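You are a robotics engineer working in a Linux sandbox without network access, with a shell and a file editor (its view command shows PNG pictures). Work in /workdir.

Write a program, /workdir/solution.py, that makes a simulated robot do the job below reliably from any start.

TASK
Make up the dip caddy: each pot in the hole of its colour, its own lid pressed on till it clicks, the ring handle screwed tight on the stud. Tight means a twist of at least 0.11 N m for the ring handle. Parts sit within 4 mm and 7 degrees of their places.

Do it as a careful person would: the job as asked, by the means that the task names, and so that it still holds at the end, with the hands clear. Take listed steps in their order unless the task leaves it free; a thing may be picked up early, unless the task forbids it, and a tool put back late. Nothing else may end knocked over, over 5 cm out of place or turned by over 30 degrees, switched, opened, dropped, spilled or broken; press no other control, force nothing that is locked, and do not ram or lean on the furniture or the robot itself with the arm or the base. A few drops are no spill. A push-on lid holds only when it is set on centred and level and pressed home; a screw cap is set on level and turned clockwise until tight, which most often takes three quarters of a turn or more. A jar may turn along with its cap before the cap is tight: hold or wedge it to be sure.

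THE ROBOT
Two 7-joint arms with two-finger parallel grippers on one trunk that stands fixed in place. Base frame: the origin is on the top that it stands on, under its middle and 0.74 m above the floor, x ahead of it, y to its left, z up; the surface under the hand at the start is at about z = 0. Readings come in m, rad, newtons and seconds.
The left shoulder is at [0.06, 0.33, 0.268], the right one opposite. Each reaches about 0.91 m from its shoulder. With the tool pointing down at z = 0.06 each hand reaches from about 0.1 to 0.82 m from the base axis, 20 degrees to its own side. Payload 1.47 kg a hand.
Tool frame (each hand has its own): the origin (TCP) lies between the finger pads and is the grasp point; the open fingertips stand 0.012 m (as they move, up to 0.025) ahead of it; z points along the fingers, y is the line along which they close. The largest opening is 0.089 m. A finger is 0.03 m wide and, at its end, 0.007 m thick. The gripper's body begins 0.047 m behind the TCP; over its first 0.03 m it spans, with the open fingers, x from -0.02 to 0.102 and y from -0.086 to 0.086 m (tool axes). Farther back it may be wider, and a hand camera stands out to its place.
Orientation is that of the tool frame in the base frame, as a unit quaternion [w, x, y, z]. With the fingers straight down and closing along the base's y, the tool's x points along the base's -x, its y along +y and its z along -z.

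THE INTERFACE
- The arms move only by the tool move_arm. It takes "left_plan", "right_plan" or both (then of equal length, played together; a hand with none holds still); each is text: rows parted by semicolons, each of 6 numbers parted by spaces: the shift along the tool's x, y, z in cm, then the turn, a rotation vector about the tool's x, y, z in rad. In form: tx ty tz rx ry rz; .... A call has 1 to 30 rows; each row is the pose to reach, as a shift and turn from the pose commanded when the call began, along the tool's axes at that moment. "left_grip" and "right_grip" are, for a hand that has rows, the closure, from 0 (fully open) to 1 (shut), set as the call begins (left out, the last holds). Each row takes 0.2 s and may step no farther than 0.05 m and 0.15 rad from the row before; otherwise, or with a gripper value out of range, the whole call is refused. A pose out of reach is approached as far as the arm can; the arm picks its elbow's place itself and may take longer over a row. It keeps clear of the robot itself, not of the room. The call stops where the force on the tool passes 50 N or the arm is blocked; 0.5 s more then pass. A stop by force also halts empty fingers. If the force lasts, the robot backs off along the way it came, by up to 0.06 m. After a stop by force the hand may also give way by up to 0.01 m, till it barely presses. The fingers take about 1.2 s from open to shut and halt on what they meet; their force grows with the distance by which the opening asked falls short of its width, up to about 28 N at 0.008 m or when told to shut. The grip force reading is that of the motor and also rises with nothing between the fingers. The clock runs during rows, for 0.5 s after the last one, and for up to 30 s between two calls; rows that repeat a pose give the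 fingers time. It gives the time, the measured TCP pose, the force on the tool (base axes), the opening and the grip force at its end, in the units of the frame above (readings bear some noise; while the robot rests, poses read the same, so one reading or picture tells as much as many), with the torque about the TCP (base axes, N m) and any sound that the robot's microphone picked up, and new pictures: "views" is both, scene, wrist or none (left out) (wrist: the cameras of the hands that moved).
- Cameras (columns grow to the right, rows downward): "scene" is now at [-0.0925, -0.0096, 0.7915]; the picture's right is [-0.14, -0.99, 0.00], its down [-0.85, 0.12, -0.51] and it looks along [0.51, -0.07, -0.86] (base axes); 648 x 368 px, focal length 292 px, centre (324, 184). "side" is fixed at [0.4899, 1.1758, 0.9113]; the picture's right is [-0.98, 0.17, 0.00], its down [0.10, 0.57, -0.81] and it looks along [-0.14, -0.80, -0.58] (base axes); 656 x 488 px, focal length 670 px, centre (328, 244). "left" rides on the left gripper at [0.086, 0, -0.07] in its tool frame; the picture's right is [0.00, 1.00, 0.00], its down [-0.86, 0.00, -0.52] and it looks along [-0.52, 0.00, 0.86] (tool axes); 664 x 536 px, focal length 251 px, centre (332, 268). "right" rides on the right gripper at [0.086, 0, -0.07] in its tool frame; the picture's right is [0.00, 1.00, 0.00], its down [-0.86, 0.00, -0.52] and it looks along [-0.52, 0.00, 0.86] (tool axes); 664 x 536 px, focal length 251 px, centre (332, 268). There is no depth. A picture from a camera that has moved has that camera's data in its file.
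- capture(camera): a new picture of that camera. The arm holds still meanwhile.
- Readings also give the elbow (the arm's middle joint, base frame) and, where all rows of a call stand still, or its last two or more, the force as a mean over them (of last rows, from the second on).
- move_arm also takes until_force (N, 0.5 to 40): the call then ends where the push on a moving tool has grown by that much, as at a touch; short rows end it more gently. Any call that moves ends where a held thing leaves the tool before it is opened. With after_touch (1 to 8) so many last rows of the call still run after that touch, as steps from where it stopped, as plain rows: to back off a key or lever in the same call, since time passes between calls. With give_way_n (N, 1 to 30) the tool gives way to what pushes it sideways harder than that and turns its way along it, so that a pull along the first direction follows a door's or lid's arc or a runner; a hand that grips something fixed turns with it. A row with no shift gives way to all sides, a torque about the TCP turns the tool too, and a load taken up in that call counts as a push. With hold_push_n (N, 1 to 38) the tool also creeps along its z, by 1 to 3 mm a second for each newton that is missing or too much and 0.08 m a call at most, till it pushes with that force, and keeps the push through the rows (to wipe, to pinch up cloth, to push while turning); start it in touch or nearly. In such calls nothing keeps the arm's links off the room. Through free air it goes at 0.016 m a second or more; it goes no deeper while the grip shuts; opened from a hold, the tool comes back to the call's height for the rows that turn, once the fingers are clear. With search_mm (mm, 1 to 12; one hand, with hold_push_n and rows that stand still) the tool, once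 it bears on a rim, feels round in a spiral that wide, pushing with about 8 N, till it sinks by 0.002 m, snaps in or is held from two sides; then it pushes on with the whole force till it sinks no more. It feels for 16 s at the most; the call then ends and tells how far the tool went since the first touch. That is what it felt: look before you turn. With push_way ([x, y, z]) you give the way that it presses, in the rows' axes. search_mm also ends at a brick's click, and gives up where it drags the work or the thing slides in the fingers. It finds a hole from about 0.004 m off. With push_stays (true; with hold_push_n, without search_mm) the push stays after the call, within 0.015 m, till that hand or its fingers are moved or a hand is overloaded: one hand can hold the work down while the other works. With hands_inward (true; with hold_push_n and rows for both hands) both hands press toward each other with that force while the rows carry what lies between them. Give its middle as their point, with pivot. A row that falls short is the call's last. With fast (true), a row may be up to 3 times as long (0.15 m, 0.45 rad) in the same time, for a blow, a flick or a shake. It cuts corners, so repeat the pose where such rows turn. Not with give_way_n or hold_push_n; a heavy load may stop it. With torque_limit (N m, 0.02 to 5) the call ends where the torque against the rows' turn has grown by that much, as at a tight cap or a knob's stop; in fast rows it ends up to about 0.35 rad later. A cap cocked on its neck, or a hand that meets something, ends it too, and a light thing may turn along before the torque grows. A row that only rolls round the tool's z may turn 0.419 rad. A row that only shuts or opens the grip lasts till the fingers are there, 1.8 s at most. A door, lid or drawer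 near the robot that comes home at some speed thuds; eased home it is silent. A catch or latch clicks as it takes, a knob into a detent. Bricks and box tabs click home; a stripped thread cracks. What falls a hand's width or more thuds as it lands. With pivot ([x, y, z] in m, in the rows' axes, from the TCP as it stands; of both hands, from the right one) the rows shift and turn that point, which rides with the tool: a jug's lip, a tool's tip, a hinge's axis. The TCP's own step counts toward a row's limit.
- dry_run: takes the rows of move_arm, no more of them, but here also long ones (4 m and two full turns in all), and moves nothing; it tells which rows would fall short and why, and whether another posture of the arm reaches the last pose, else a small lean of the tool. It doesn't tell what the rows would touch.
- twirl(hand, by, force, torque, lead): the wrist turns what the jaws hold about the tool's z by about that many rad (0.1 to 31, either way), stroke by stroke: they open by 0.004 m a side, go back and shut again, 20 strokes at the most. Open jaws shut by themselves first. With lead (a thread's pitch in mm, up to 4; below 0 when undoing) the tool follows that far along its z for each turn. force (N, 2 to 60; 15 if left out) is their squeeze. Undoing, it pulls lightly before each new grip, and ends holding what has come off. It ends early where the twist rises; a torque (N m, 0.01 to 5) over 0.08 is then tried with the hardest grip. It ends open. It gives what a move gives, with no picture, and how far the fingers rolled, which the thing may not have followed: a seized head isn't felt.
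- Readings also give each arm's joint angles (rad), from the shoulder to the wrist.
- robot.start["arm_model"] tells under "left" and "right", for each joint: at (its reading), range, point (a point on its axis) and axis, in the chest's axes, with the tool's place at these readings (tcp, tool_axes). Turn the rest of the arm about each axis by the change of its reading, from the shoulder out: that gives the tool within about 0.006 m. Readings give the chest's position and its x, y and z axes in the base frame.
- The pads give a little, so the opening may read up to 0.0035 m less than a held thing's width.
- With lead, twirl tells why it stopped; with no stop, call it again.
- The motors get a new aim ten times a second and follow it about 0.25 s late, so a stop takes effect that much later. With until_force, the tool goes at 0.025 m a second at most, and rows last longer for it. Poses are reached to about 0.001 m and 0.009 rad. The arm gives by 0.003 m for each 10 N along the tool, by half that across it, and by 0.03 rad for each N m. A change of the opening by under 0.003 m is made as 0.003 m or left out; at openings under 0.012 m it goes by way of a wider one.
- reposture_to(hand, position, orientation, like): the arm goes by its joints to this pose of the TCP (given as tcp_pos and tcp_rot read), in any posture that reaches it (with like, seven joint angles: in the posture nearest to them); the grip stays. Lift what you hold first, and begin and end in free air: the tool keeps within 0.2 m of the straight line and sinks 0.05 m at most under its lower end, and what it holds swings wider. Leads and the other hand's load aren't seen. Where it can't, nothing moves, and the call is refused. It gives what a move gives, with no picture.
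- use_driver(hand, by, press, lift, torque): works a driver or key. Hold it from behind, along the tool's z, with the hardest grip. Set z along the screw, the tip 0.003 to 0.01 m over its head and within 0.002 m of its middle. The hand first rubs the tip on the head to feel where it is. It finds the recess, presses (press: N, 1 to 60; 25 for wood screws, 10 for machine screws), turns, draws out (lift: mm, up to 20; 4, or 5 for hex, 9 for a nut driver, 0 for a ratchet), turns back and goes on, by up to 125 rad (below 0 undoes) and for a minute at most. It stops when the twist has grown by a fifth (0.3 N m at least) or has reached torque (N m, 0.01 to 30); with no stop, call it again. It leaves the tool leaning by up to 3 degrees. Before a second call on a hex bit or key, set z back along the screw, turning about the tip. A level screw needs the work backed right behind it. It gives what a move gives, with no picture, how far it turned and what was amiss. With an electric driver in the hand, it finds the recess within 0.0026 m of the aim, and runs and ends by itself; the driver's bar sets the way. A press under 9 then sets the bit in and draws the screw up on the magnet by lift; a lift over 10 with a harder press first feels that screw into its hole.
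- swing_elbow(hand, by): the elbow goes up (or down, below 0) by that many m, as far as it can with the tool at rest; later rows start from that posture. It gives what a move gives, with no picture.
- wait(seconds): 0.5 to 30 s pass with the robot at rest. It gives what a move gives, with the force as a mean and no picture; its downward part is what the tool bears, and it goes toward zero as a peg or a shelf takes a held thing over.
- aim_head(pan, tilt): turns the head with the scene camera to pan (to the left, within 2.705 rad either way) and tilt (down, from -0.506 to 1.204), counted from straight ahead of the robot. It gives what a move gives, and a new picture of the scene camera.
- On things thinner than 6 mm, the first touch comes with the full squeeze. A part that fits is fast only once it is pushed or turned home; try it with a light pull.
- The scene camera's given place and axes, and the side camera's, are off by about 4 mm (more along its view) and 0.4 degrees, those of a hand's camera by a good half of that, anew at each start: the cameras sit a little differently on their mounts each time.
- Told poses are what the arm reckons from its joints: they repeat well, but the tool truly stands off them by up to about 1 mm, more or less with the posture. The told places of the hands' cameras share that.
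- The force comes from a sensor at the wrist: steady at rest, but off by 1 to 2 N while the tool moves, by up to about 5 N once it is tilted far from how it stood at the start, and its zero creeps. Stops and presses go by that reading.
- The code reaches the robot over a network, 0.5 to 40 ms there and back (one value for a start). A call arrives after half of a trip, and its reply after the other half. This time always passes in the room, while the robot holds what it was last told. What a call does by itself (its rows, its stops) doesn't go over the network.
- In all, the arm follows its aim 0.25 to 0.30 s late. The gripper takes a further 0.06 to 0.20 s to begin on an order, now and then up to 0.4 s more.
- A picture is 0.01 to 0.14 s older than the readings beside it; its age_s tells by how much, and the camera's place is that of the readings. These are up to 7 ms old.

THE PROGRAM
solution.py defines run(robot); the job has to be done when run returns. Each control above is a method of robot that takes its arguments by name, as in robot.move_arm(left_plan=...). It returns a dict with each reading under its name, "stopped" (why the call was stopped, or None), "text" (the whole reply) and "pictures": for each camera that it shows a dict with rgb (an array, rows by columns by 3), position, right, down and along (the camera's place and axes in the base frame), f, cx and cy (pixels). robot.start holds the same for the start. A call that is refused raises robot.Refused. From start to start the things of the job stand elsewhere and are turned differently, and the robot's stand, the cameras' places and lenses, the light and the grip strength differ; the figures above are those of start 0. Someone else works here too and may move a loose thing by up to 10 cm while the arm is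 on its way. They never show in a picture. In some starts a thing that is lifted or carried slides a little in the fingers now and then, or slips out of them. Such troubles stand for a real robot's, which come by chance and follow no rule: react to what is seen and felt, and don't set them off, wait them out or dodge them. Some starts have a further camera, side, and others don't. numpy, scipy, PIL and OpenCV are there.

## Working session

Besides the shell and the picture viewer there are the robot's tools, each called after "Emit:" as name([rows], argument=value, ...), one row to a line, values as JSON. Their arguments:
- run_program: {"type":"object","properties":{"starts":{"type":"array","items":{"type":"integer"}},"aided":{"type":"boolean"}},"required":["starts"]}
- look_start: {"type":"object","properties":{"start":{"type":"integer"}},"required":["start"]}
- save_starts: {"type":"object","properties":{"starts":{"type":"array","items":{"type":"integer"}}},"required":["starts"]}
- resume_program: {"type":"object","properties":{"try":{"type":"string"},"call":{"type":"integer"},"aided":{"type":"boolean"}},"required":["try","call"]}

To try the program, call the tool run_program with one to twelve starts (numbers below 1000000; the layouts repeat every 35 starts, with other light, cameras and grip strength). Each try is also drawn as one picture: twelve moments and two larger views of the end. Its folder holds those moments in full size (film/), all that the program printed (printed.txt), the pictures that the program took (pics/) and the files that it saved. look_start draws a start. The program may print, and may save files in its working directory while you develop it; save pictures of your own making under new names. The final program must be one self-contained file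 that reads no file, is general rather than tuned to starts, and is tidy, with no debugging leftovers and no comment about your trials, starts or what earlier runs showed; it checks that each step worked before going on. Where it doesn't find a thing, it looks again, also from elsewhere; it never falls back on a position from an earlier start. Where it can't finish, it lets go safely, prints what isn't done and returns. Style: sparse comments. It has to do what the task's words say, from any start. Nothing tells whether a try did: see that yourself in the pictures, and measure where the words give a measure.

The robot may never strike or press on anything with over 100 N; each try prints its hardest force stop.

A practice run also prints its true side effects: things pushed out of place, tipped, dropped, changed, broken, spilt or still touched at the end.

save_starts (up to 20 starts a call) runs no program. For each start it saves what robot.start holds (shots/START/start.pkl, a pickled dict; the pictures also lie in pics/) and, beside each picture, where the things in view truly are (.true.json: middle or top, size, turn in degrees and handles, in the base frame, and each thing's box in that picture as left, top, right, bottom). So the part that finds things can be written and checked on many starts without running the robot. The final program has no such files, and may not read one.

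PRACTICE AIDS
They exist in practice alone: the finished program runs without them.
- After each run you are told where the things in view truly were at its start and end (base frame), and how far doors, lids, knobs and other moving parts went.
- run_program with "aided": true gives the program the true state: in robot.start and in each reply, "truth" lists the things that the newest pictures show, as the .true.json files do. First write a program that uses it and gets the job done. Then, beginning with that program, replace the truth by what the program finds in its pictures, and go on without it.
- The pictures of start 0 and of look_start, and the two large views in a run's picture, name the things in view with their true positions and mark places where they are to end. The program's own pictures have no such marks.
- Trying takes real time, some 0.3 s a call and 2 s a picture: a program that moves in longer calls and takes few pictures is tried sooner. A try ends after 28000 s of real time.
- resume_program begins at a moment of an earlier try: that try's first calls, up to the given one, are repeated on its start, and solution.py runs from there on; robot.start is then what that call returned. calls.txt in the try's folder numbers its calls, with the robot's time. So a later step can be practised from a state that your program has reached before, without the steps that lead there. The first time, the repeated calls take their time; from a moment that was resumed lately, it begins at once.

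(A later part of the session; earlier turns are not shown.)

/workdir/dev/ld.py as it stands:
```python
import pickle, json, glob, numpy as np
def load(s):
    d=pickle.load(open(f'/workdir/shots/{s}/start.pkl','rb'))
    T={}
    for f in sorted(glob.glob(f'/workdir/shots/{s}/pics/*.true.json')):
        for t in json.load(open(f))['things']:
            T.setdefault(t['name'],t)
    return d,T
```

View /workdir/dev/layouts.png

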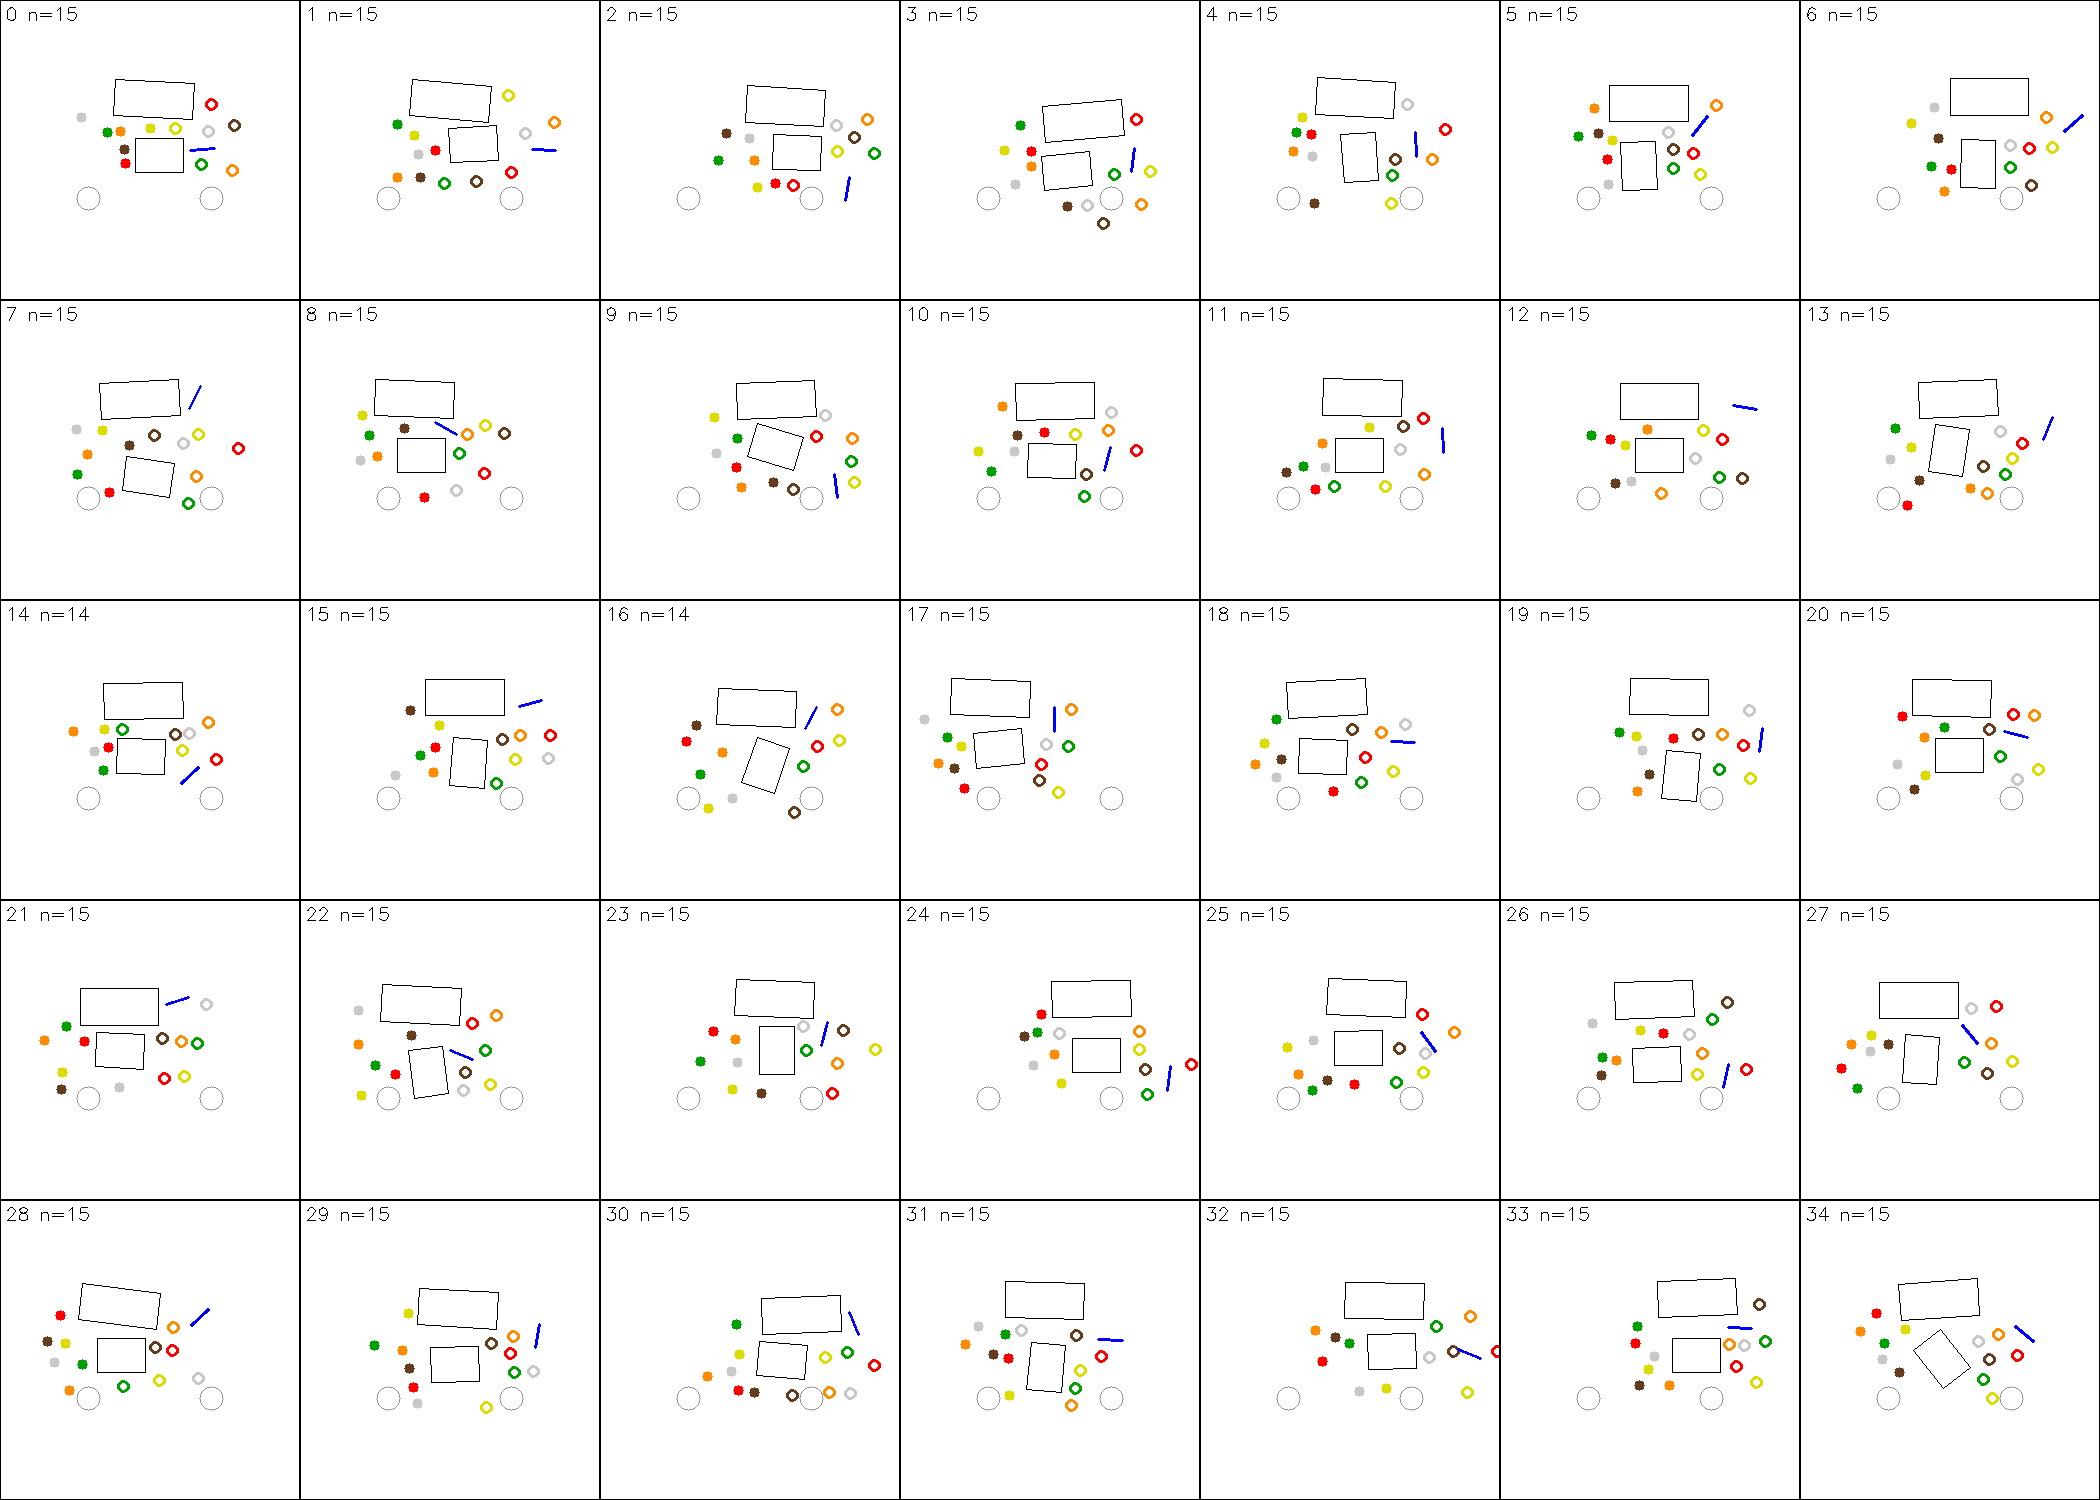

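```bash
cd /workdir; cat > dev/sheet.py <<'E'
import sys; sys.path.insert(0,'/workdir/dev')
from ld import *
import cv2
ims=[load(s)[0]['pictures']['scene']['rgb'][...,::-1].copy() for s in range(35)]
for i,im in enumerate(ims): cv2.putText(im,str(i),(5,25),0,.9,(255,0,255),2)
for k in range(3):
    sub=ims[k*12:k*12+12]
    while len(sub)<12: sub.append(np.zeros_like(ims[0]))
    cv2.imwrite(f'/workdir/dev/scenes{k}.jpg',np.vstack([np.hstack(sub[r*3:r*3+3]) for r in range(4)]),[1,90])
E
python3 dev/sheet.py
```

```text
(no output)
```

View /workdir/dev/scenes0.jpg

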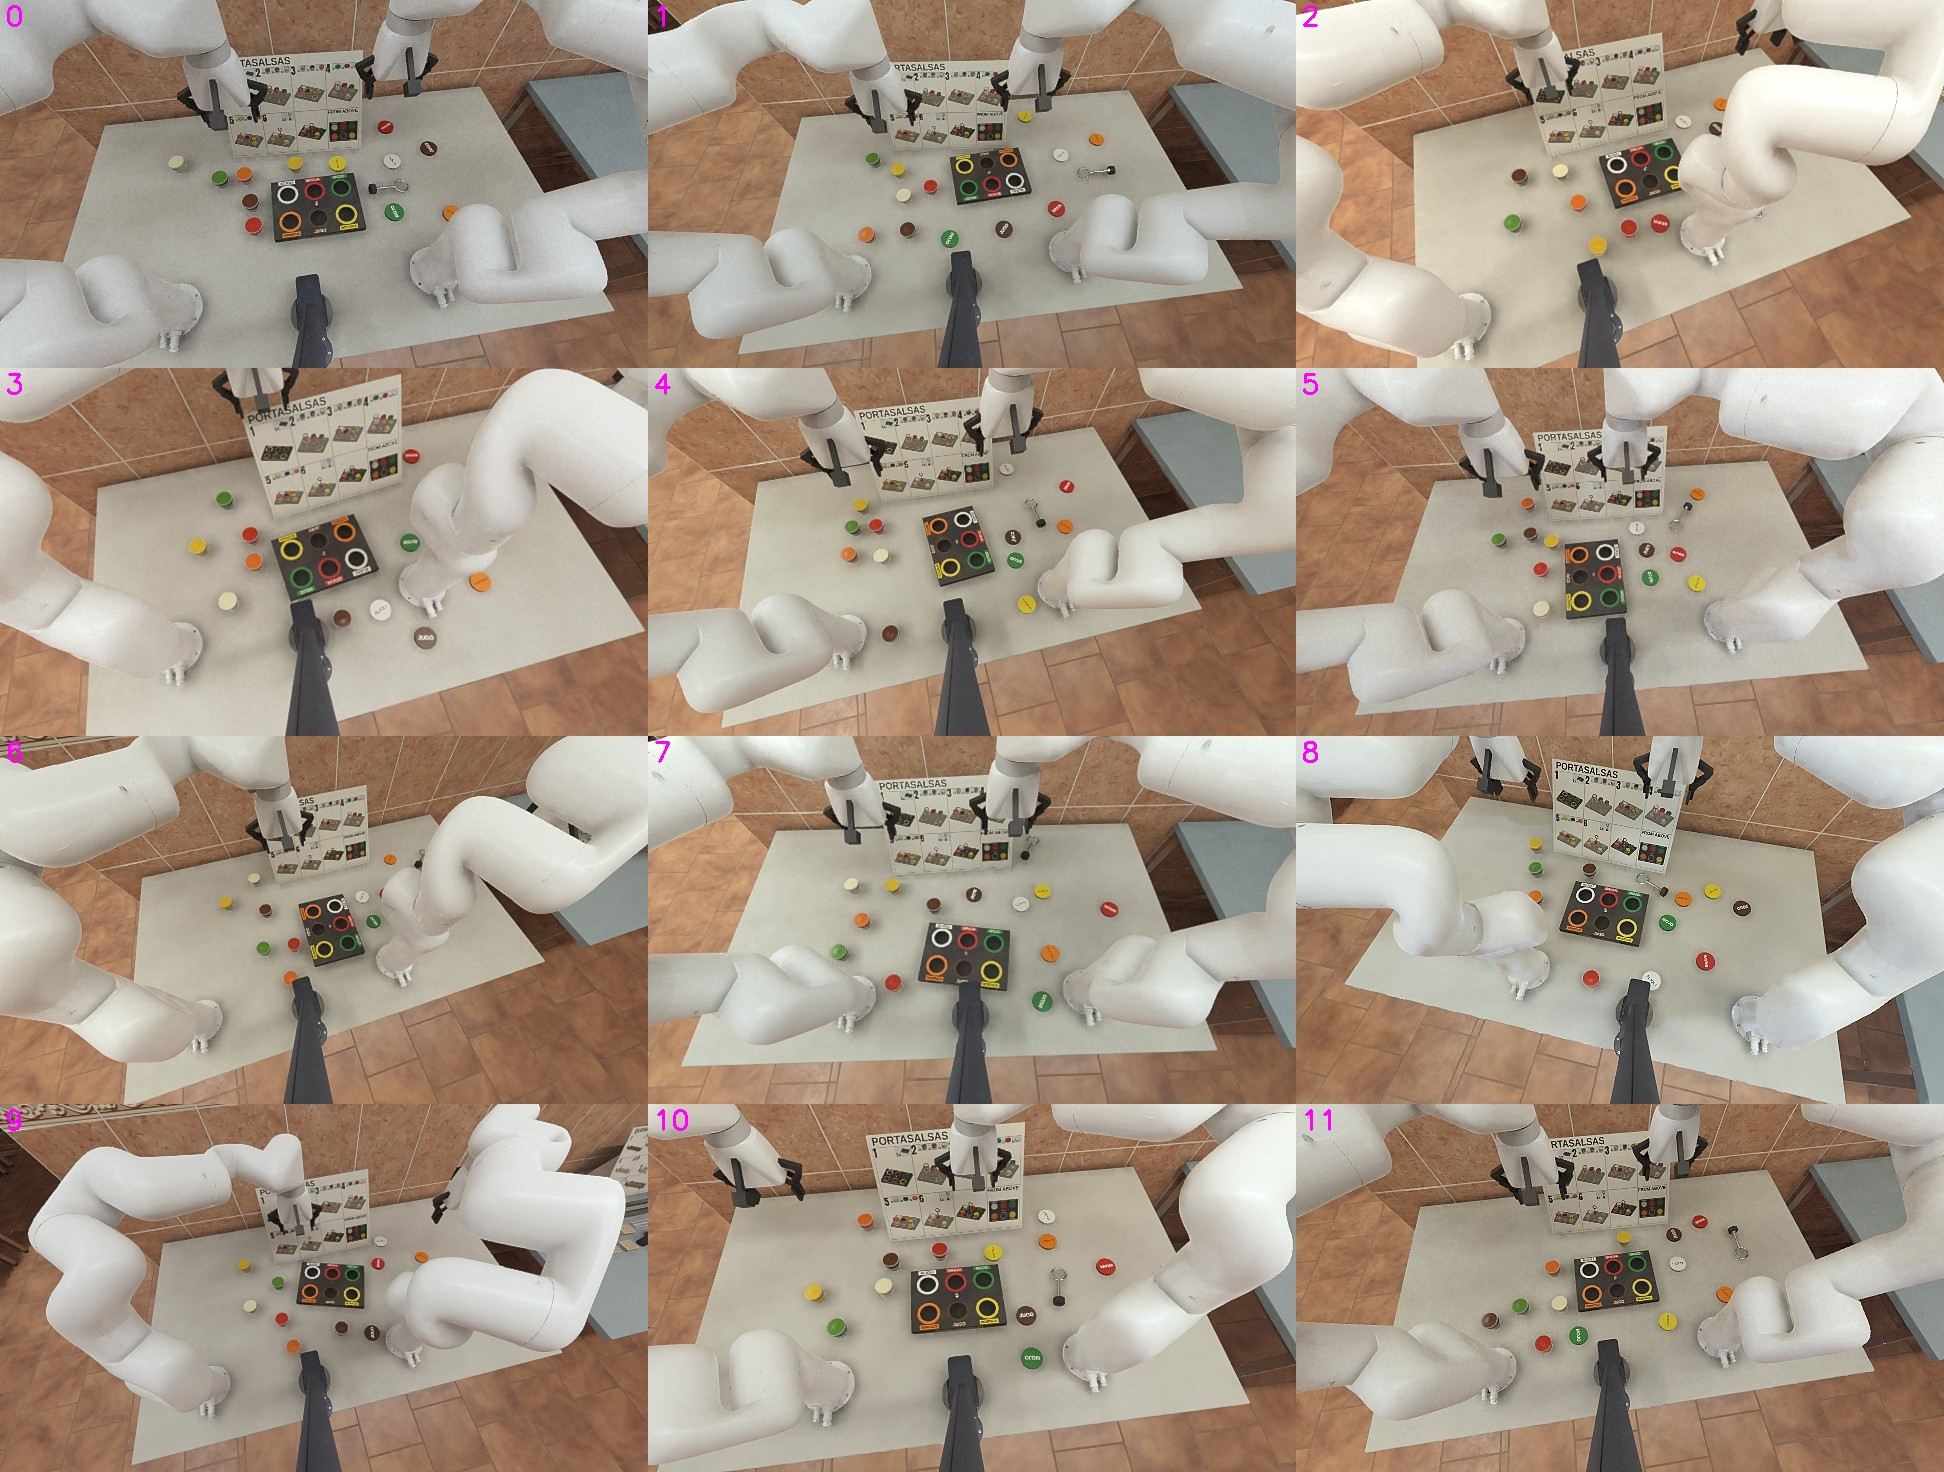

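View /workdir/dev/scenes1.jpg

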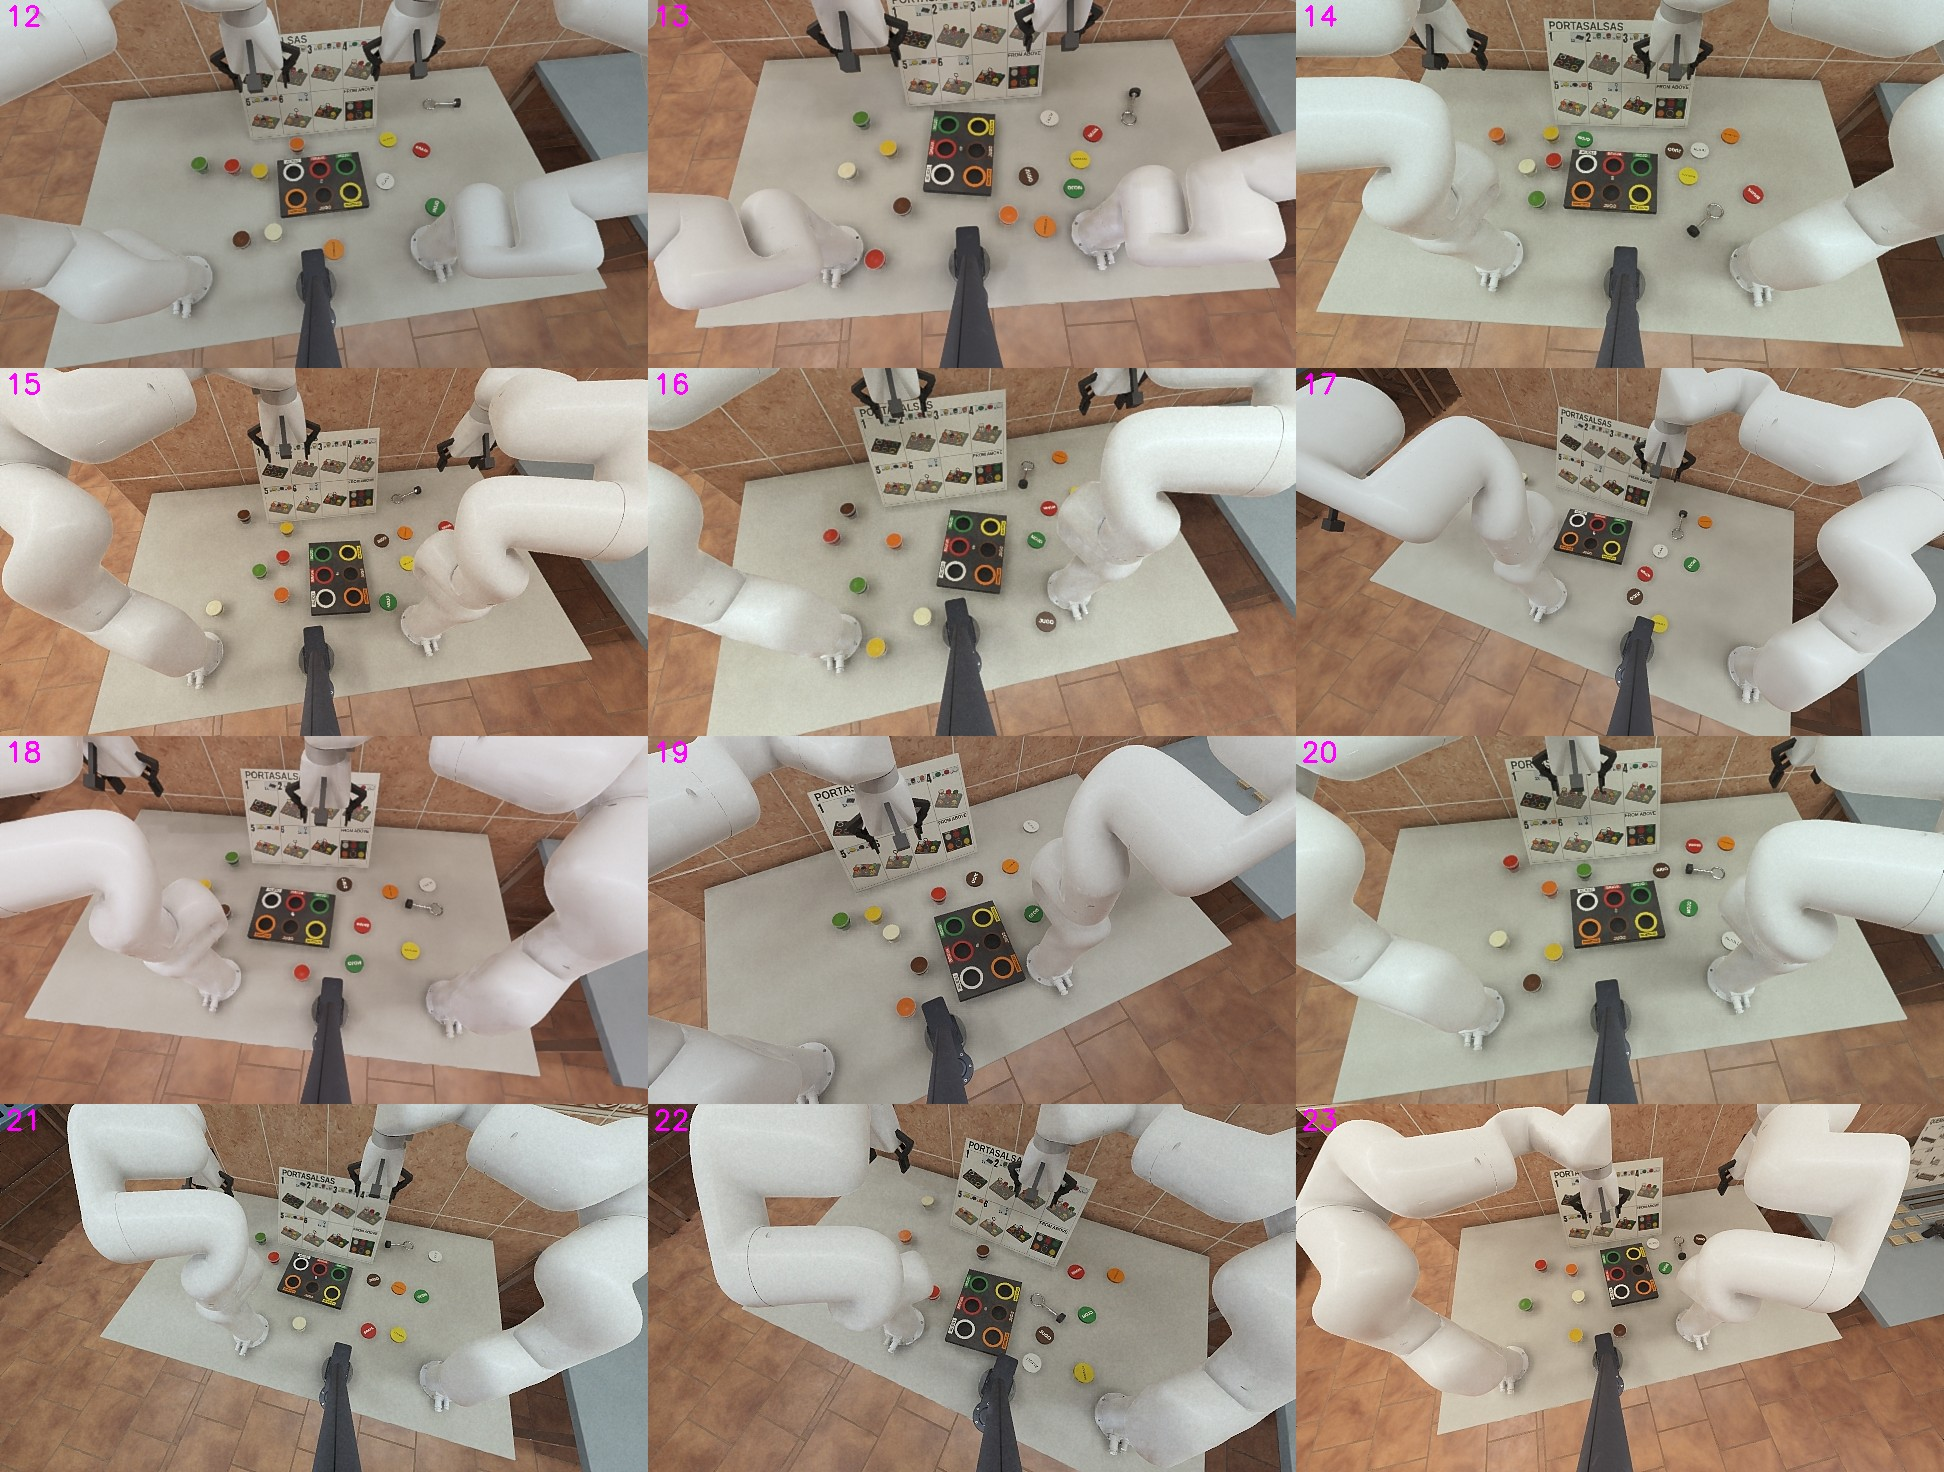

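```bash
cd /workdir; cat > dev/base0.py <<'E'
import numpy as np, pickle
from scipy.spatial.transform import Rotation as Rot
def qmat(q): return Rot.from_quat([q[1],q[2],q[3],q[0]]).as_matrix()
def down(yaw=0.,pitch=0.):
    return Rot.from_euler('z',yaw).as_matrix()@np.diag([-1.,1,-1])@Rot.from_euler('y',pitch).as_matrix()
class B:
    def __init__(s,robot): s.r=robot; s.last=robot.start; s.n=0
    def pose(s,h): return np.array(s.last[h+'_tcp_pos']),qmat(s.last[h+'_tcp_rot'])
    def rows(s,h,p,R,step=.04,ang=.13):
        p0,R0=s.pose(h); d=R0.T@(np.array(p)-p0); w=Rot.from_matrix(R0.T@R).as_rotvec()
        n=max(1,int(np.ceil(max(np.linalg.norm(d)/step,np.linalg.norm(w)/ang))))
        return [np.r_[d*100*k/n,w*k/n] for k in range(1,n+1)]
    def txt(s,rows): return '; '.join(' '.join('%.4f'%v for v in r) for r in rows)
    def go(s,h,p,R=None,grip=None,step=.04,ang=.13,**kw):
        if R is None: R=s.pose(h)[1]
        while True:
            rows=s.rows(h,p,R,step,ang)
            a={h+'_plan':s.txt(rows[:30])}
            if grip is not None: a[h+'_grip']=grip
            s.last=s.r.move_arm(**a,**kw)
            if len(rows)<=30 or s.last['stopped']: break
        return s.last
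    def snap(s,c,name=None):
        r=s.r.capture(camera=c); p=r['pictures'][c]
        s.n+=1; pickle.dump((p,{k:v for k,v in s.last.items() if k!='pictures'},r.get('truth')),open(f'cap_{s.n:02d}_{name or c}.pkl','wb')); return r
E
cat dev/base0.py > solution.py; cat >> solution.py <<'E'
def run(robot):
    b=B(robot)
    print([k for k in dir(robot) if not k.startswith('_')])
    print(robot.start.get('truth'))
    r=robot.dry_run(left_plan='0 0 10 0 0 0; 30 0 20 0 0 0; 50 0 20 0 0 0; -60 0 0 0 0 0'); print(r)
    r=robot.dry_run(left_plan='0 0 10 0 0 0; 0 0 10 0 0 1.5;0 0 10 0 0 3'); print(r)
    r=robot.dry_run(left_plan='0 0 10 0 0 0; 0 0 10 0 0 -1.5;0 0 10 0 0 -3'); print(r)
    r=b.go('left',[.246,.131,.075],down()); print({k:v for k,v in r.items() if k!='pictures'})
    r=b.snap('left','pot'); print({k:v for k,v in r.items() if k!='pictures'})
    b.go('left',[.246,.131,.15],down())
    b.go('left',[.246,.26,.2],down())
    b.go('right',[.30,-.05,.2],down()); b.snap('right','caddy_hi')
    b.go('right',[.29,-.05,.085],down()); b.snap('right','caddy_lo')
    b.go('right',[.33,-.03,.2],down(0,-.6)); b.snap('right','leaflet')
    b.go('right',[.323,-.28,.2],down())
    b.go('right',[.323,-.28,.06],down()); b.snap('right','handle')
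    b.go('right',[.323,-.26,.12],down(-1.5)); 
    b.go('right',[.323,-.26,.06],down(-1.5)); b.snap('right','handle2')
    b.go('right',[.323,-.26,.12],down(-1.5)); 
    b.go('right',[.417,-.314,.12],down()); 
    b.go('right',[.417,-.314,.05],down()); b.snap('right','lid')
    for g in (0.2,0.3,0.4,0.5,0.7,0.9,1.0,0):
        r=b.go('right',[.417,-.314,.12],down(),grip=g); print(g,r['right_width'],r['right_gripper_force'],r['clock'],r['right_tcp_pos'],r['right_force']); b.snap('right','g%d'%(g*10))
E
```

```text
(no output)
```

Emit:
run_program(starts=[0])

```text
start 0: the program ran to its end; ended at 31 s after 39 calls; force stops 0; side effects: none; picture: runs/003_start0/film.png
truly, at the start (base frame, m): black dip caddy middle [0.29, -0.05, 0.019], turned -90.0 degrees; garlic dip pot middle [0.493, 0.364, 0.02], turned -133.0 degrees; hot dip pot middle [0.246, 0.131, 0.02], turned -5.0 degrees; herb dip pot middle [0.416, 0.229, 0.02], turned 37.0 degrees; almond dip pot middle [0.419, 0.155, 0.02], turned -90.0 degrees; gravy dip pot middle [0.322, 0.138, 0.02], turned -97.0 degrees; mustard dip pot middle [0.436, -0.002, 0.02], turned -149.0 degrees; white dip lid middle [0.417, -0.314, 0.005], turned 17.0 degrees; red dip lid middle [0.564, -0.33, 0.005], turned 120.0 degrees; green dip lid middle [0.241, -0.273, 0.005], turned 9.0 degrees; orange dip lid middle [0.21, -0.441, 0.005], turned 49.0 degrees; brown dip lid middle [0.452, -0.45, 0.005], turned 14.0 degrees; yellow dip lid middle [0.434, -0.137, 0.005], turned -4.0 degrees; ring handle middle [0.323, -0.28, 0.01], turned 3.0 degrees; leaflet middle [0.591, -0.021, 0.133], turned -93.0 degrees
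truly, at the end (base frame, m): black dip caddy middle [0.29, -0.05, 0.019], turned -90.0 degrees; garlic dip pot middle [0.493, 0.364, 0.02], turned -133.0 degrees; hot dip pot middle [0.246, 0.131, 0.02], turned -5.0 degrees; herb dip pot middle [0.416, 0.229, 0.02], turned 37.0 degrees; almond dip pot middle [0.419, 0.155, 0.02], turned -90.0 degrees; gravy dip pot middle [0.322, 0.138, 0.02], turned -97.0 degrees; mustard dip pot middle [0.436, -0.002, 0.02], turned -149.0 degrees; white dip lid middle [0.417, -0.314, 0.005], turned 17.0 degrees; red dip lid middle [0.564, -0.33, 0.005], turned 120.0 degrees; green dip lid middle [0.241, -0.273, 0.005], turned 9.0 degrees; orange dip lid middle [0.21, -0.441, 0.005], turned 49.0 degrees; brown dip lid middle [0.452, -0.45, 0.005], turned 14.0 degrees; yellow dip lid middle [0.434, -0.137, 0.005], turned -4.0 degrees; ring handle middle [0.323, -0.28, 0.01], turned 3.0 degrees; leaflet middle [0.591, -0.021, 0.133], turned -93.0 degrees
its end (1 is at the shoulder); short by 0.001 m and 1.344 rad; another posture of the arm reaches the last pose)', 'pictures': {}}
{'stopped': None, 'text': 'every row is in reach', 'every row is in reach': '', 'pictures': {}}
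{'stopped': None, 'text': "clock: 2.1\nleft_tcp_pos: [0.2463, 0.1305, 0.075]\nleft_tcp_rot: [0.0, 0.0, 1.0, 0.001]\nleft_force: [0.4, -0.3, 0.2]\nleft_moment: [0.05, 0.06, -0.01]\nleft_width: 0.089\nleft_gripper_force: 0.0\nleft_joint angles: [1.059, -0.396, -0.281, 2.916, -0.188, 0.618, -2.189]\nleft_elbow: [0.04, 0.3951, 0.558]\nright_tcp_pos: [0.3976, -0.2368, 0.3312]\nright_tcp_rot: [0.001, 0.0, 1.0, 0.0]\nright_force: [-0.1, -0.1, 0.1]\nright_moment: [0.01, -0.01, 0.0]\nright_width: 0.089\nright_gripper_force: 0.1\nright_joint angles: [1.333, -0.679, -0.754, 2.142, -0.447, 1.536, -2.423]\nright_elbow: [0.059, -0.4878, 0.5201]\nleft joints allow a turn about the tool's z of: [1.571, -6.109]\nchest position: [-0.0001, 0.0, 0.2679]\nchest axes: [[1.0, 0.0001, 0.0], [-0.0001, 1.0, 0.0], [0.0, 0.0, 1.0]]\nhead pan, tilt: [-0.143, 1.033]", 'clock': 2.1, 'left_tcp_pos': [0.2463, 0.1305, 0.075], 'left_tcp_rot': [0.0, 0.0, 1.0, 0.001], 'left_force': [0.4, -0.3, 0.2], 'left_moment': [0.05, 0.06, -0.01], 'left_width': 0.089, 'left_gripper_force': 0.0, 'left_joint angles': [1.059, -0.396, -0.281, 2.916, -0.188, 0.618, -2.189], 'left_elbow': [0.04, 0.3951, 0.558], 'right_tcp_pos': [0.3976, -0.2368, 0.3312], 'right_tcp_rot': [0.001, 0.0, 1.0, 0.0], 'right_force': [-0.1, -0.1, 0.1], 'right_moment': [0.01, -0.01, 0.0], 'right_width': 0.089, 'right_gripper_force': 0.1, 'right_joint angles': [1.333, -0.679, -0.754, 2.142, -0.447, 1.536, -2.423], 'right_elbow': [0.059, -0.4878, 0.5201], "left joints allow a turn about the tool's z of": [1.571, -6.109], 'chest position': [-0.0001, 0.0, 0.2679], 'chest axes': [[1.0, 0.0001, 0.0], [-0.0001, 1.0, 0.0], [0.0, 0.0, 1.0]], 'head pan, tilt': [-0.143, 1.033]}
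{'stopped': None, 'text': 'taken', 'taken': ''}
0.2 0.0707 0.0 22.5 [0.4166, -0.3144, 0.1203] [-0.2, -0.5, -0.4]
0.3 0.0621 0.1 23.9 [0.4176, -0.3144, 0.119] [-0.2, -0.1, -0.3]
0.4 0.0528 0.2 25.2 [0.4167, -0.3129, 0.1202] [-0.2, -0.1, -0.1]
0.5 0.0442 0.1 26.5 [0.4165, -0.3142, 0.1201] [-0.2, -0.3, -0.1]
0.7 0.0269 0.0 27.3 [0.4181, -0.3141, 0.12] [-0.5, -0.1, -0.3]
0.9 0.008 0.2 28.6 [0.4164, -0.3141, 0.1201] [0.0, -0.2, -0.4]
1.0 0.0 22.5 30.0 [0.4164, -0.3141, 0.1201] [-0.6, -0.1, -0.1]
0 0.0723 0.1 31.3 [0.418, -0.3144, 0.1198] [0.2, -0.2, 0.1]
```

```bash
cd /workdir; ls runs/003_start0 runs/003_start0/*/; head -c 2500 runs/003_start0/printed.txt | cut -c1-900; cat runs/003_start0/calls.txt | cut -c1-200 | head -12; ls
```

```text
runs/003_start0:
calls.txt
cap_01_pot.pkl
cap_02_caddy_hi.pkl
cap_03_caddy_lo.pkl
cap_04_leaflet.pkl
cap_05_handle.pkl
cap_06_handle2.pkl
cap_07_lid.pkl
cap_08_g2.pkl
cap_09_g3.pkl
cap_10_g4.pkl
cap_11_g5.pkl
cap_12_g7.pkl
cap_13_g9.pkl
cap_14_g10.pkl
cap_15_g0.pkl
film
film.png
pics
printed.txt
solution.py

runs/003_start0/film/:
00_0s.png
01_0s.png
02_6s.png
03_6s.png
04_13s.png
05_13s.png
06_21s.png
07_21s.png
08_27s.png
09_27s.png
10_31s.png
11_31s.png

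runs/003_start0/pics/:
000_left.json
000_left.png
000_right.json
000_right.png
000_scene.json
000_scene.png
000_side.json
000_side.png
005_left.json
005_left.png
010_right.json
010_right.png
012_right.json
012_right.png
014_right.json
014_right.png
018_right.json
018_right.png
021_right.json
021_right.png
026_right.json
026_right.png
028_right.json
028_right.png
030_right.json
030_right.png
032_right.json
032_right.png
035_right.json
035_right.png
037_right.json
037_right.png
039_right.json
039_right.png
041_right.json
041_right.png
043_right.json
043_right.png
['Refused', 'start']
None
{'stopped': None, 'text': 'left hand would fall short: row 4 (row 4: the arm is stretched; short by 0.279 m and 0.0 rad; no clear posture reaches the last pose from here)', 'left hand would fall short': 'row 4 (row 4: the arm is stretched; short by 0.279 m and 0.0 rad; no clear posture reaches the last pose from here)', 'pictures': {}}
{'stopped': None, 'text': 'left hand would fall short: row 3 (row 3: joint 2, 7 at its end (1 is at the shoulder); short by 0.001 m and 1.344 rad; another posture of the arm reaches the last pose)', 'left hand would fall short': 'row 3 (row 3: joint 2, 7 at its end (1 is at the shoulder); short by 0.001 m and 1.344 rad; another posture of the arm reaches the last pose)', 'pictures': {}}
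{'stopped': None, 'text': 'every row is in reach', 'every row is in reach': '', 'pictures': {}}
{'stopped': None, 'text': "clock: 2.1\nleft_tcp_pos: [0.2463, 0.1305, 0.075]\nleft_tcp_rot: [0.0, 0.0, 1.0, 0.001]\nleft_force: [0.4, -0.3, 0.2]\nleft_moment: [0.05, 0.06, -0.01]\nleft_width: 0.089\nleft_gripper_force: 0.0\nleft_joint angles: [1.059, -0.396, -0.281, 2.916, -0.188, 0.618, -2.189]\nleft_elbow: [0.04, 0.3951, 0.558]\nright_tcp_pos: [0.3976, -0.2368, 0.3312]\nright_tcp_rot: [0.001, 0.0, 1.0, 0.0]\nright_force: [-0.1, -0.1, 0.1]\nright_moment: [0.01, -0.01, 0.0]\nright_width: 0.089\nright_gripper_force: 0.1\nright_joint angles: [1.333, -0.679, -0.754, 2.142, -0.447, 1.536, -2.423]\nright_elbow: [0.059, -0.4878, 0.5201]\nleft joints allow a turn about the tool's z of: [1.571, -6.109]\nchest position: [-0.0001, 0.0, 0.2679]\nchest axes: [[1.0, 0.0001, 0.0], [-0.0001, 1.0, 0.0], [0.0, 0.0, 1.0]]\nhead pan, tilt: [-0.143, 1.033]", 'clock': 2.1, 'left_tcp_pos': [0.2463, 0.1305, 0.
1 0.1 s dry_run
2 0.1 s dry_run
3 0.1 s dry_run
4 2.1 s move_arm
5 2.1 s capture
6 3.2 s move_arm
7 4.5 s move_arm
8 6.5 s move_arm
9 6.5 s capture
10 7.7 s move_arm
11 7.7 s capture
12 9.3 s move_arm
dev
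pics
runs
shots
solution.py
start0
```

```bash
cd /workdir; cat > dev/mont.py <<'E'
import sys, cv2, numpy as np
# mont.py out cols scale files...
out,cols,sc=sys.argv[1],int(sys.argv[2]),float(sys.argv[3])
ims=[]
for f in sys.argv[4:]:
    crop=None
    if '@' in f: f,c=f.split('@'); crop=list(map(int,c.split(',')))
    im=cv2.imread(f)
    if crop: im=im[crop[1]:crop[3],crop[0]:crop[2]]
    im=cv2.resize(im,None,fx=sc,fy=sc,interpolation=cv2.INTER_AREA if sc<1 else cv2.INTER_CUBIC)
    cv2.putText(im,f.split('/')[-1][:-4],(3,14),0,.45,(255,0,255),1); ims.append(im)
h=max(i.shape[0] for i in ims); w=max(i.shape[1] for i in ims)
rows=(len(ims)+cols-1)//cols
S=np.zeros((rows*h,cols*w,3),np.uint8)
for k,i in enumerate(ims): S[k//cols*h:k//cols*h+i.shape[0],k%cols*w:k%cols*w+i.shape[1]]=i
cv2.imwrite(out,S,[1,92])
E
P=runs/003_start0/pics; python3 dev/mont.py dev/m.jpg 3 1 $P/005_left.png $P/010_right.png $P/012_right.png $P/018_right.png $P/021_right.png $P/026_right.png; python3 dev/mont.py dev/m2.jpg 1 2 $P/014_right.png
```

```text
(no output)
```

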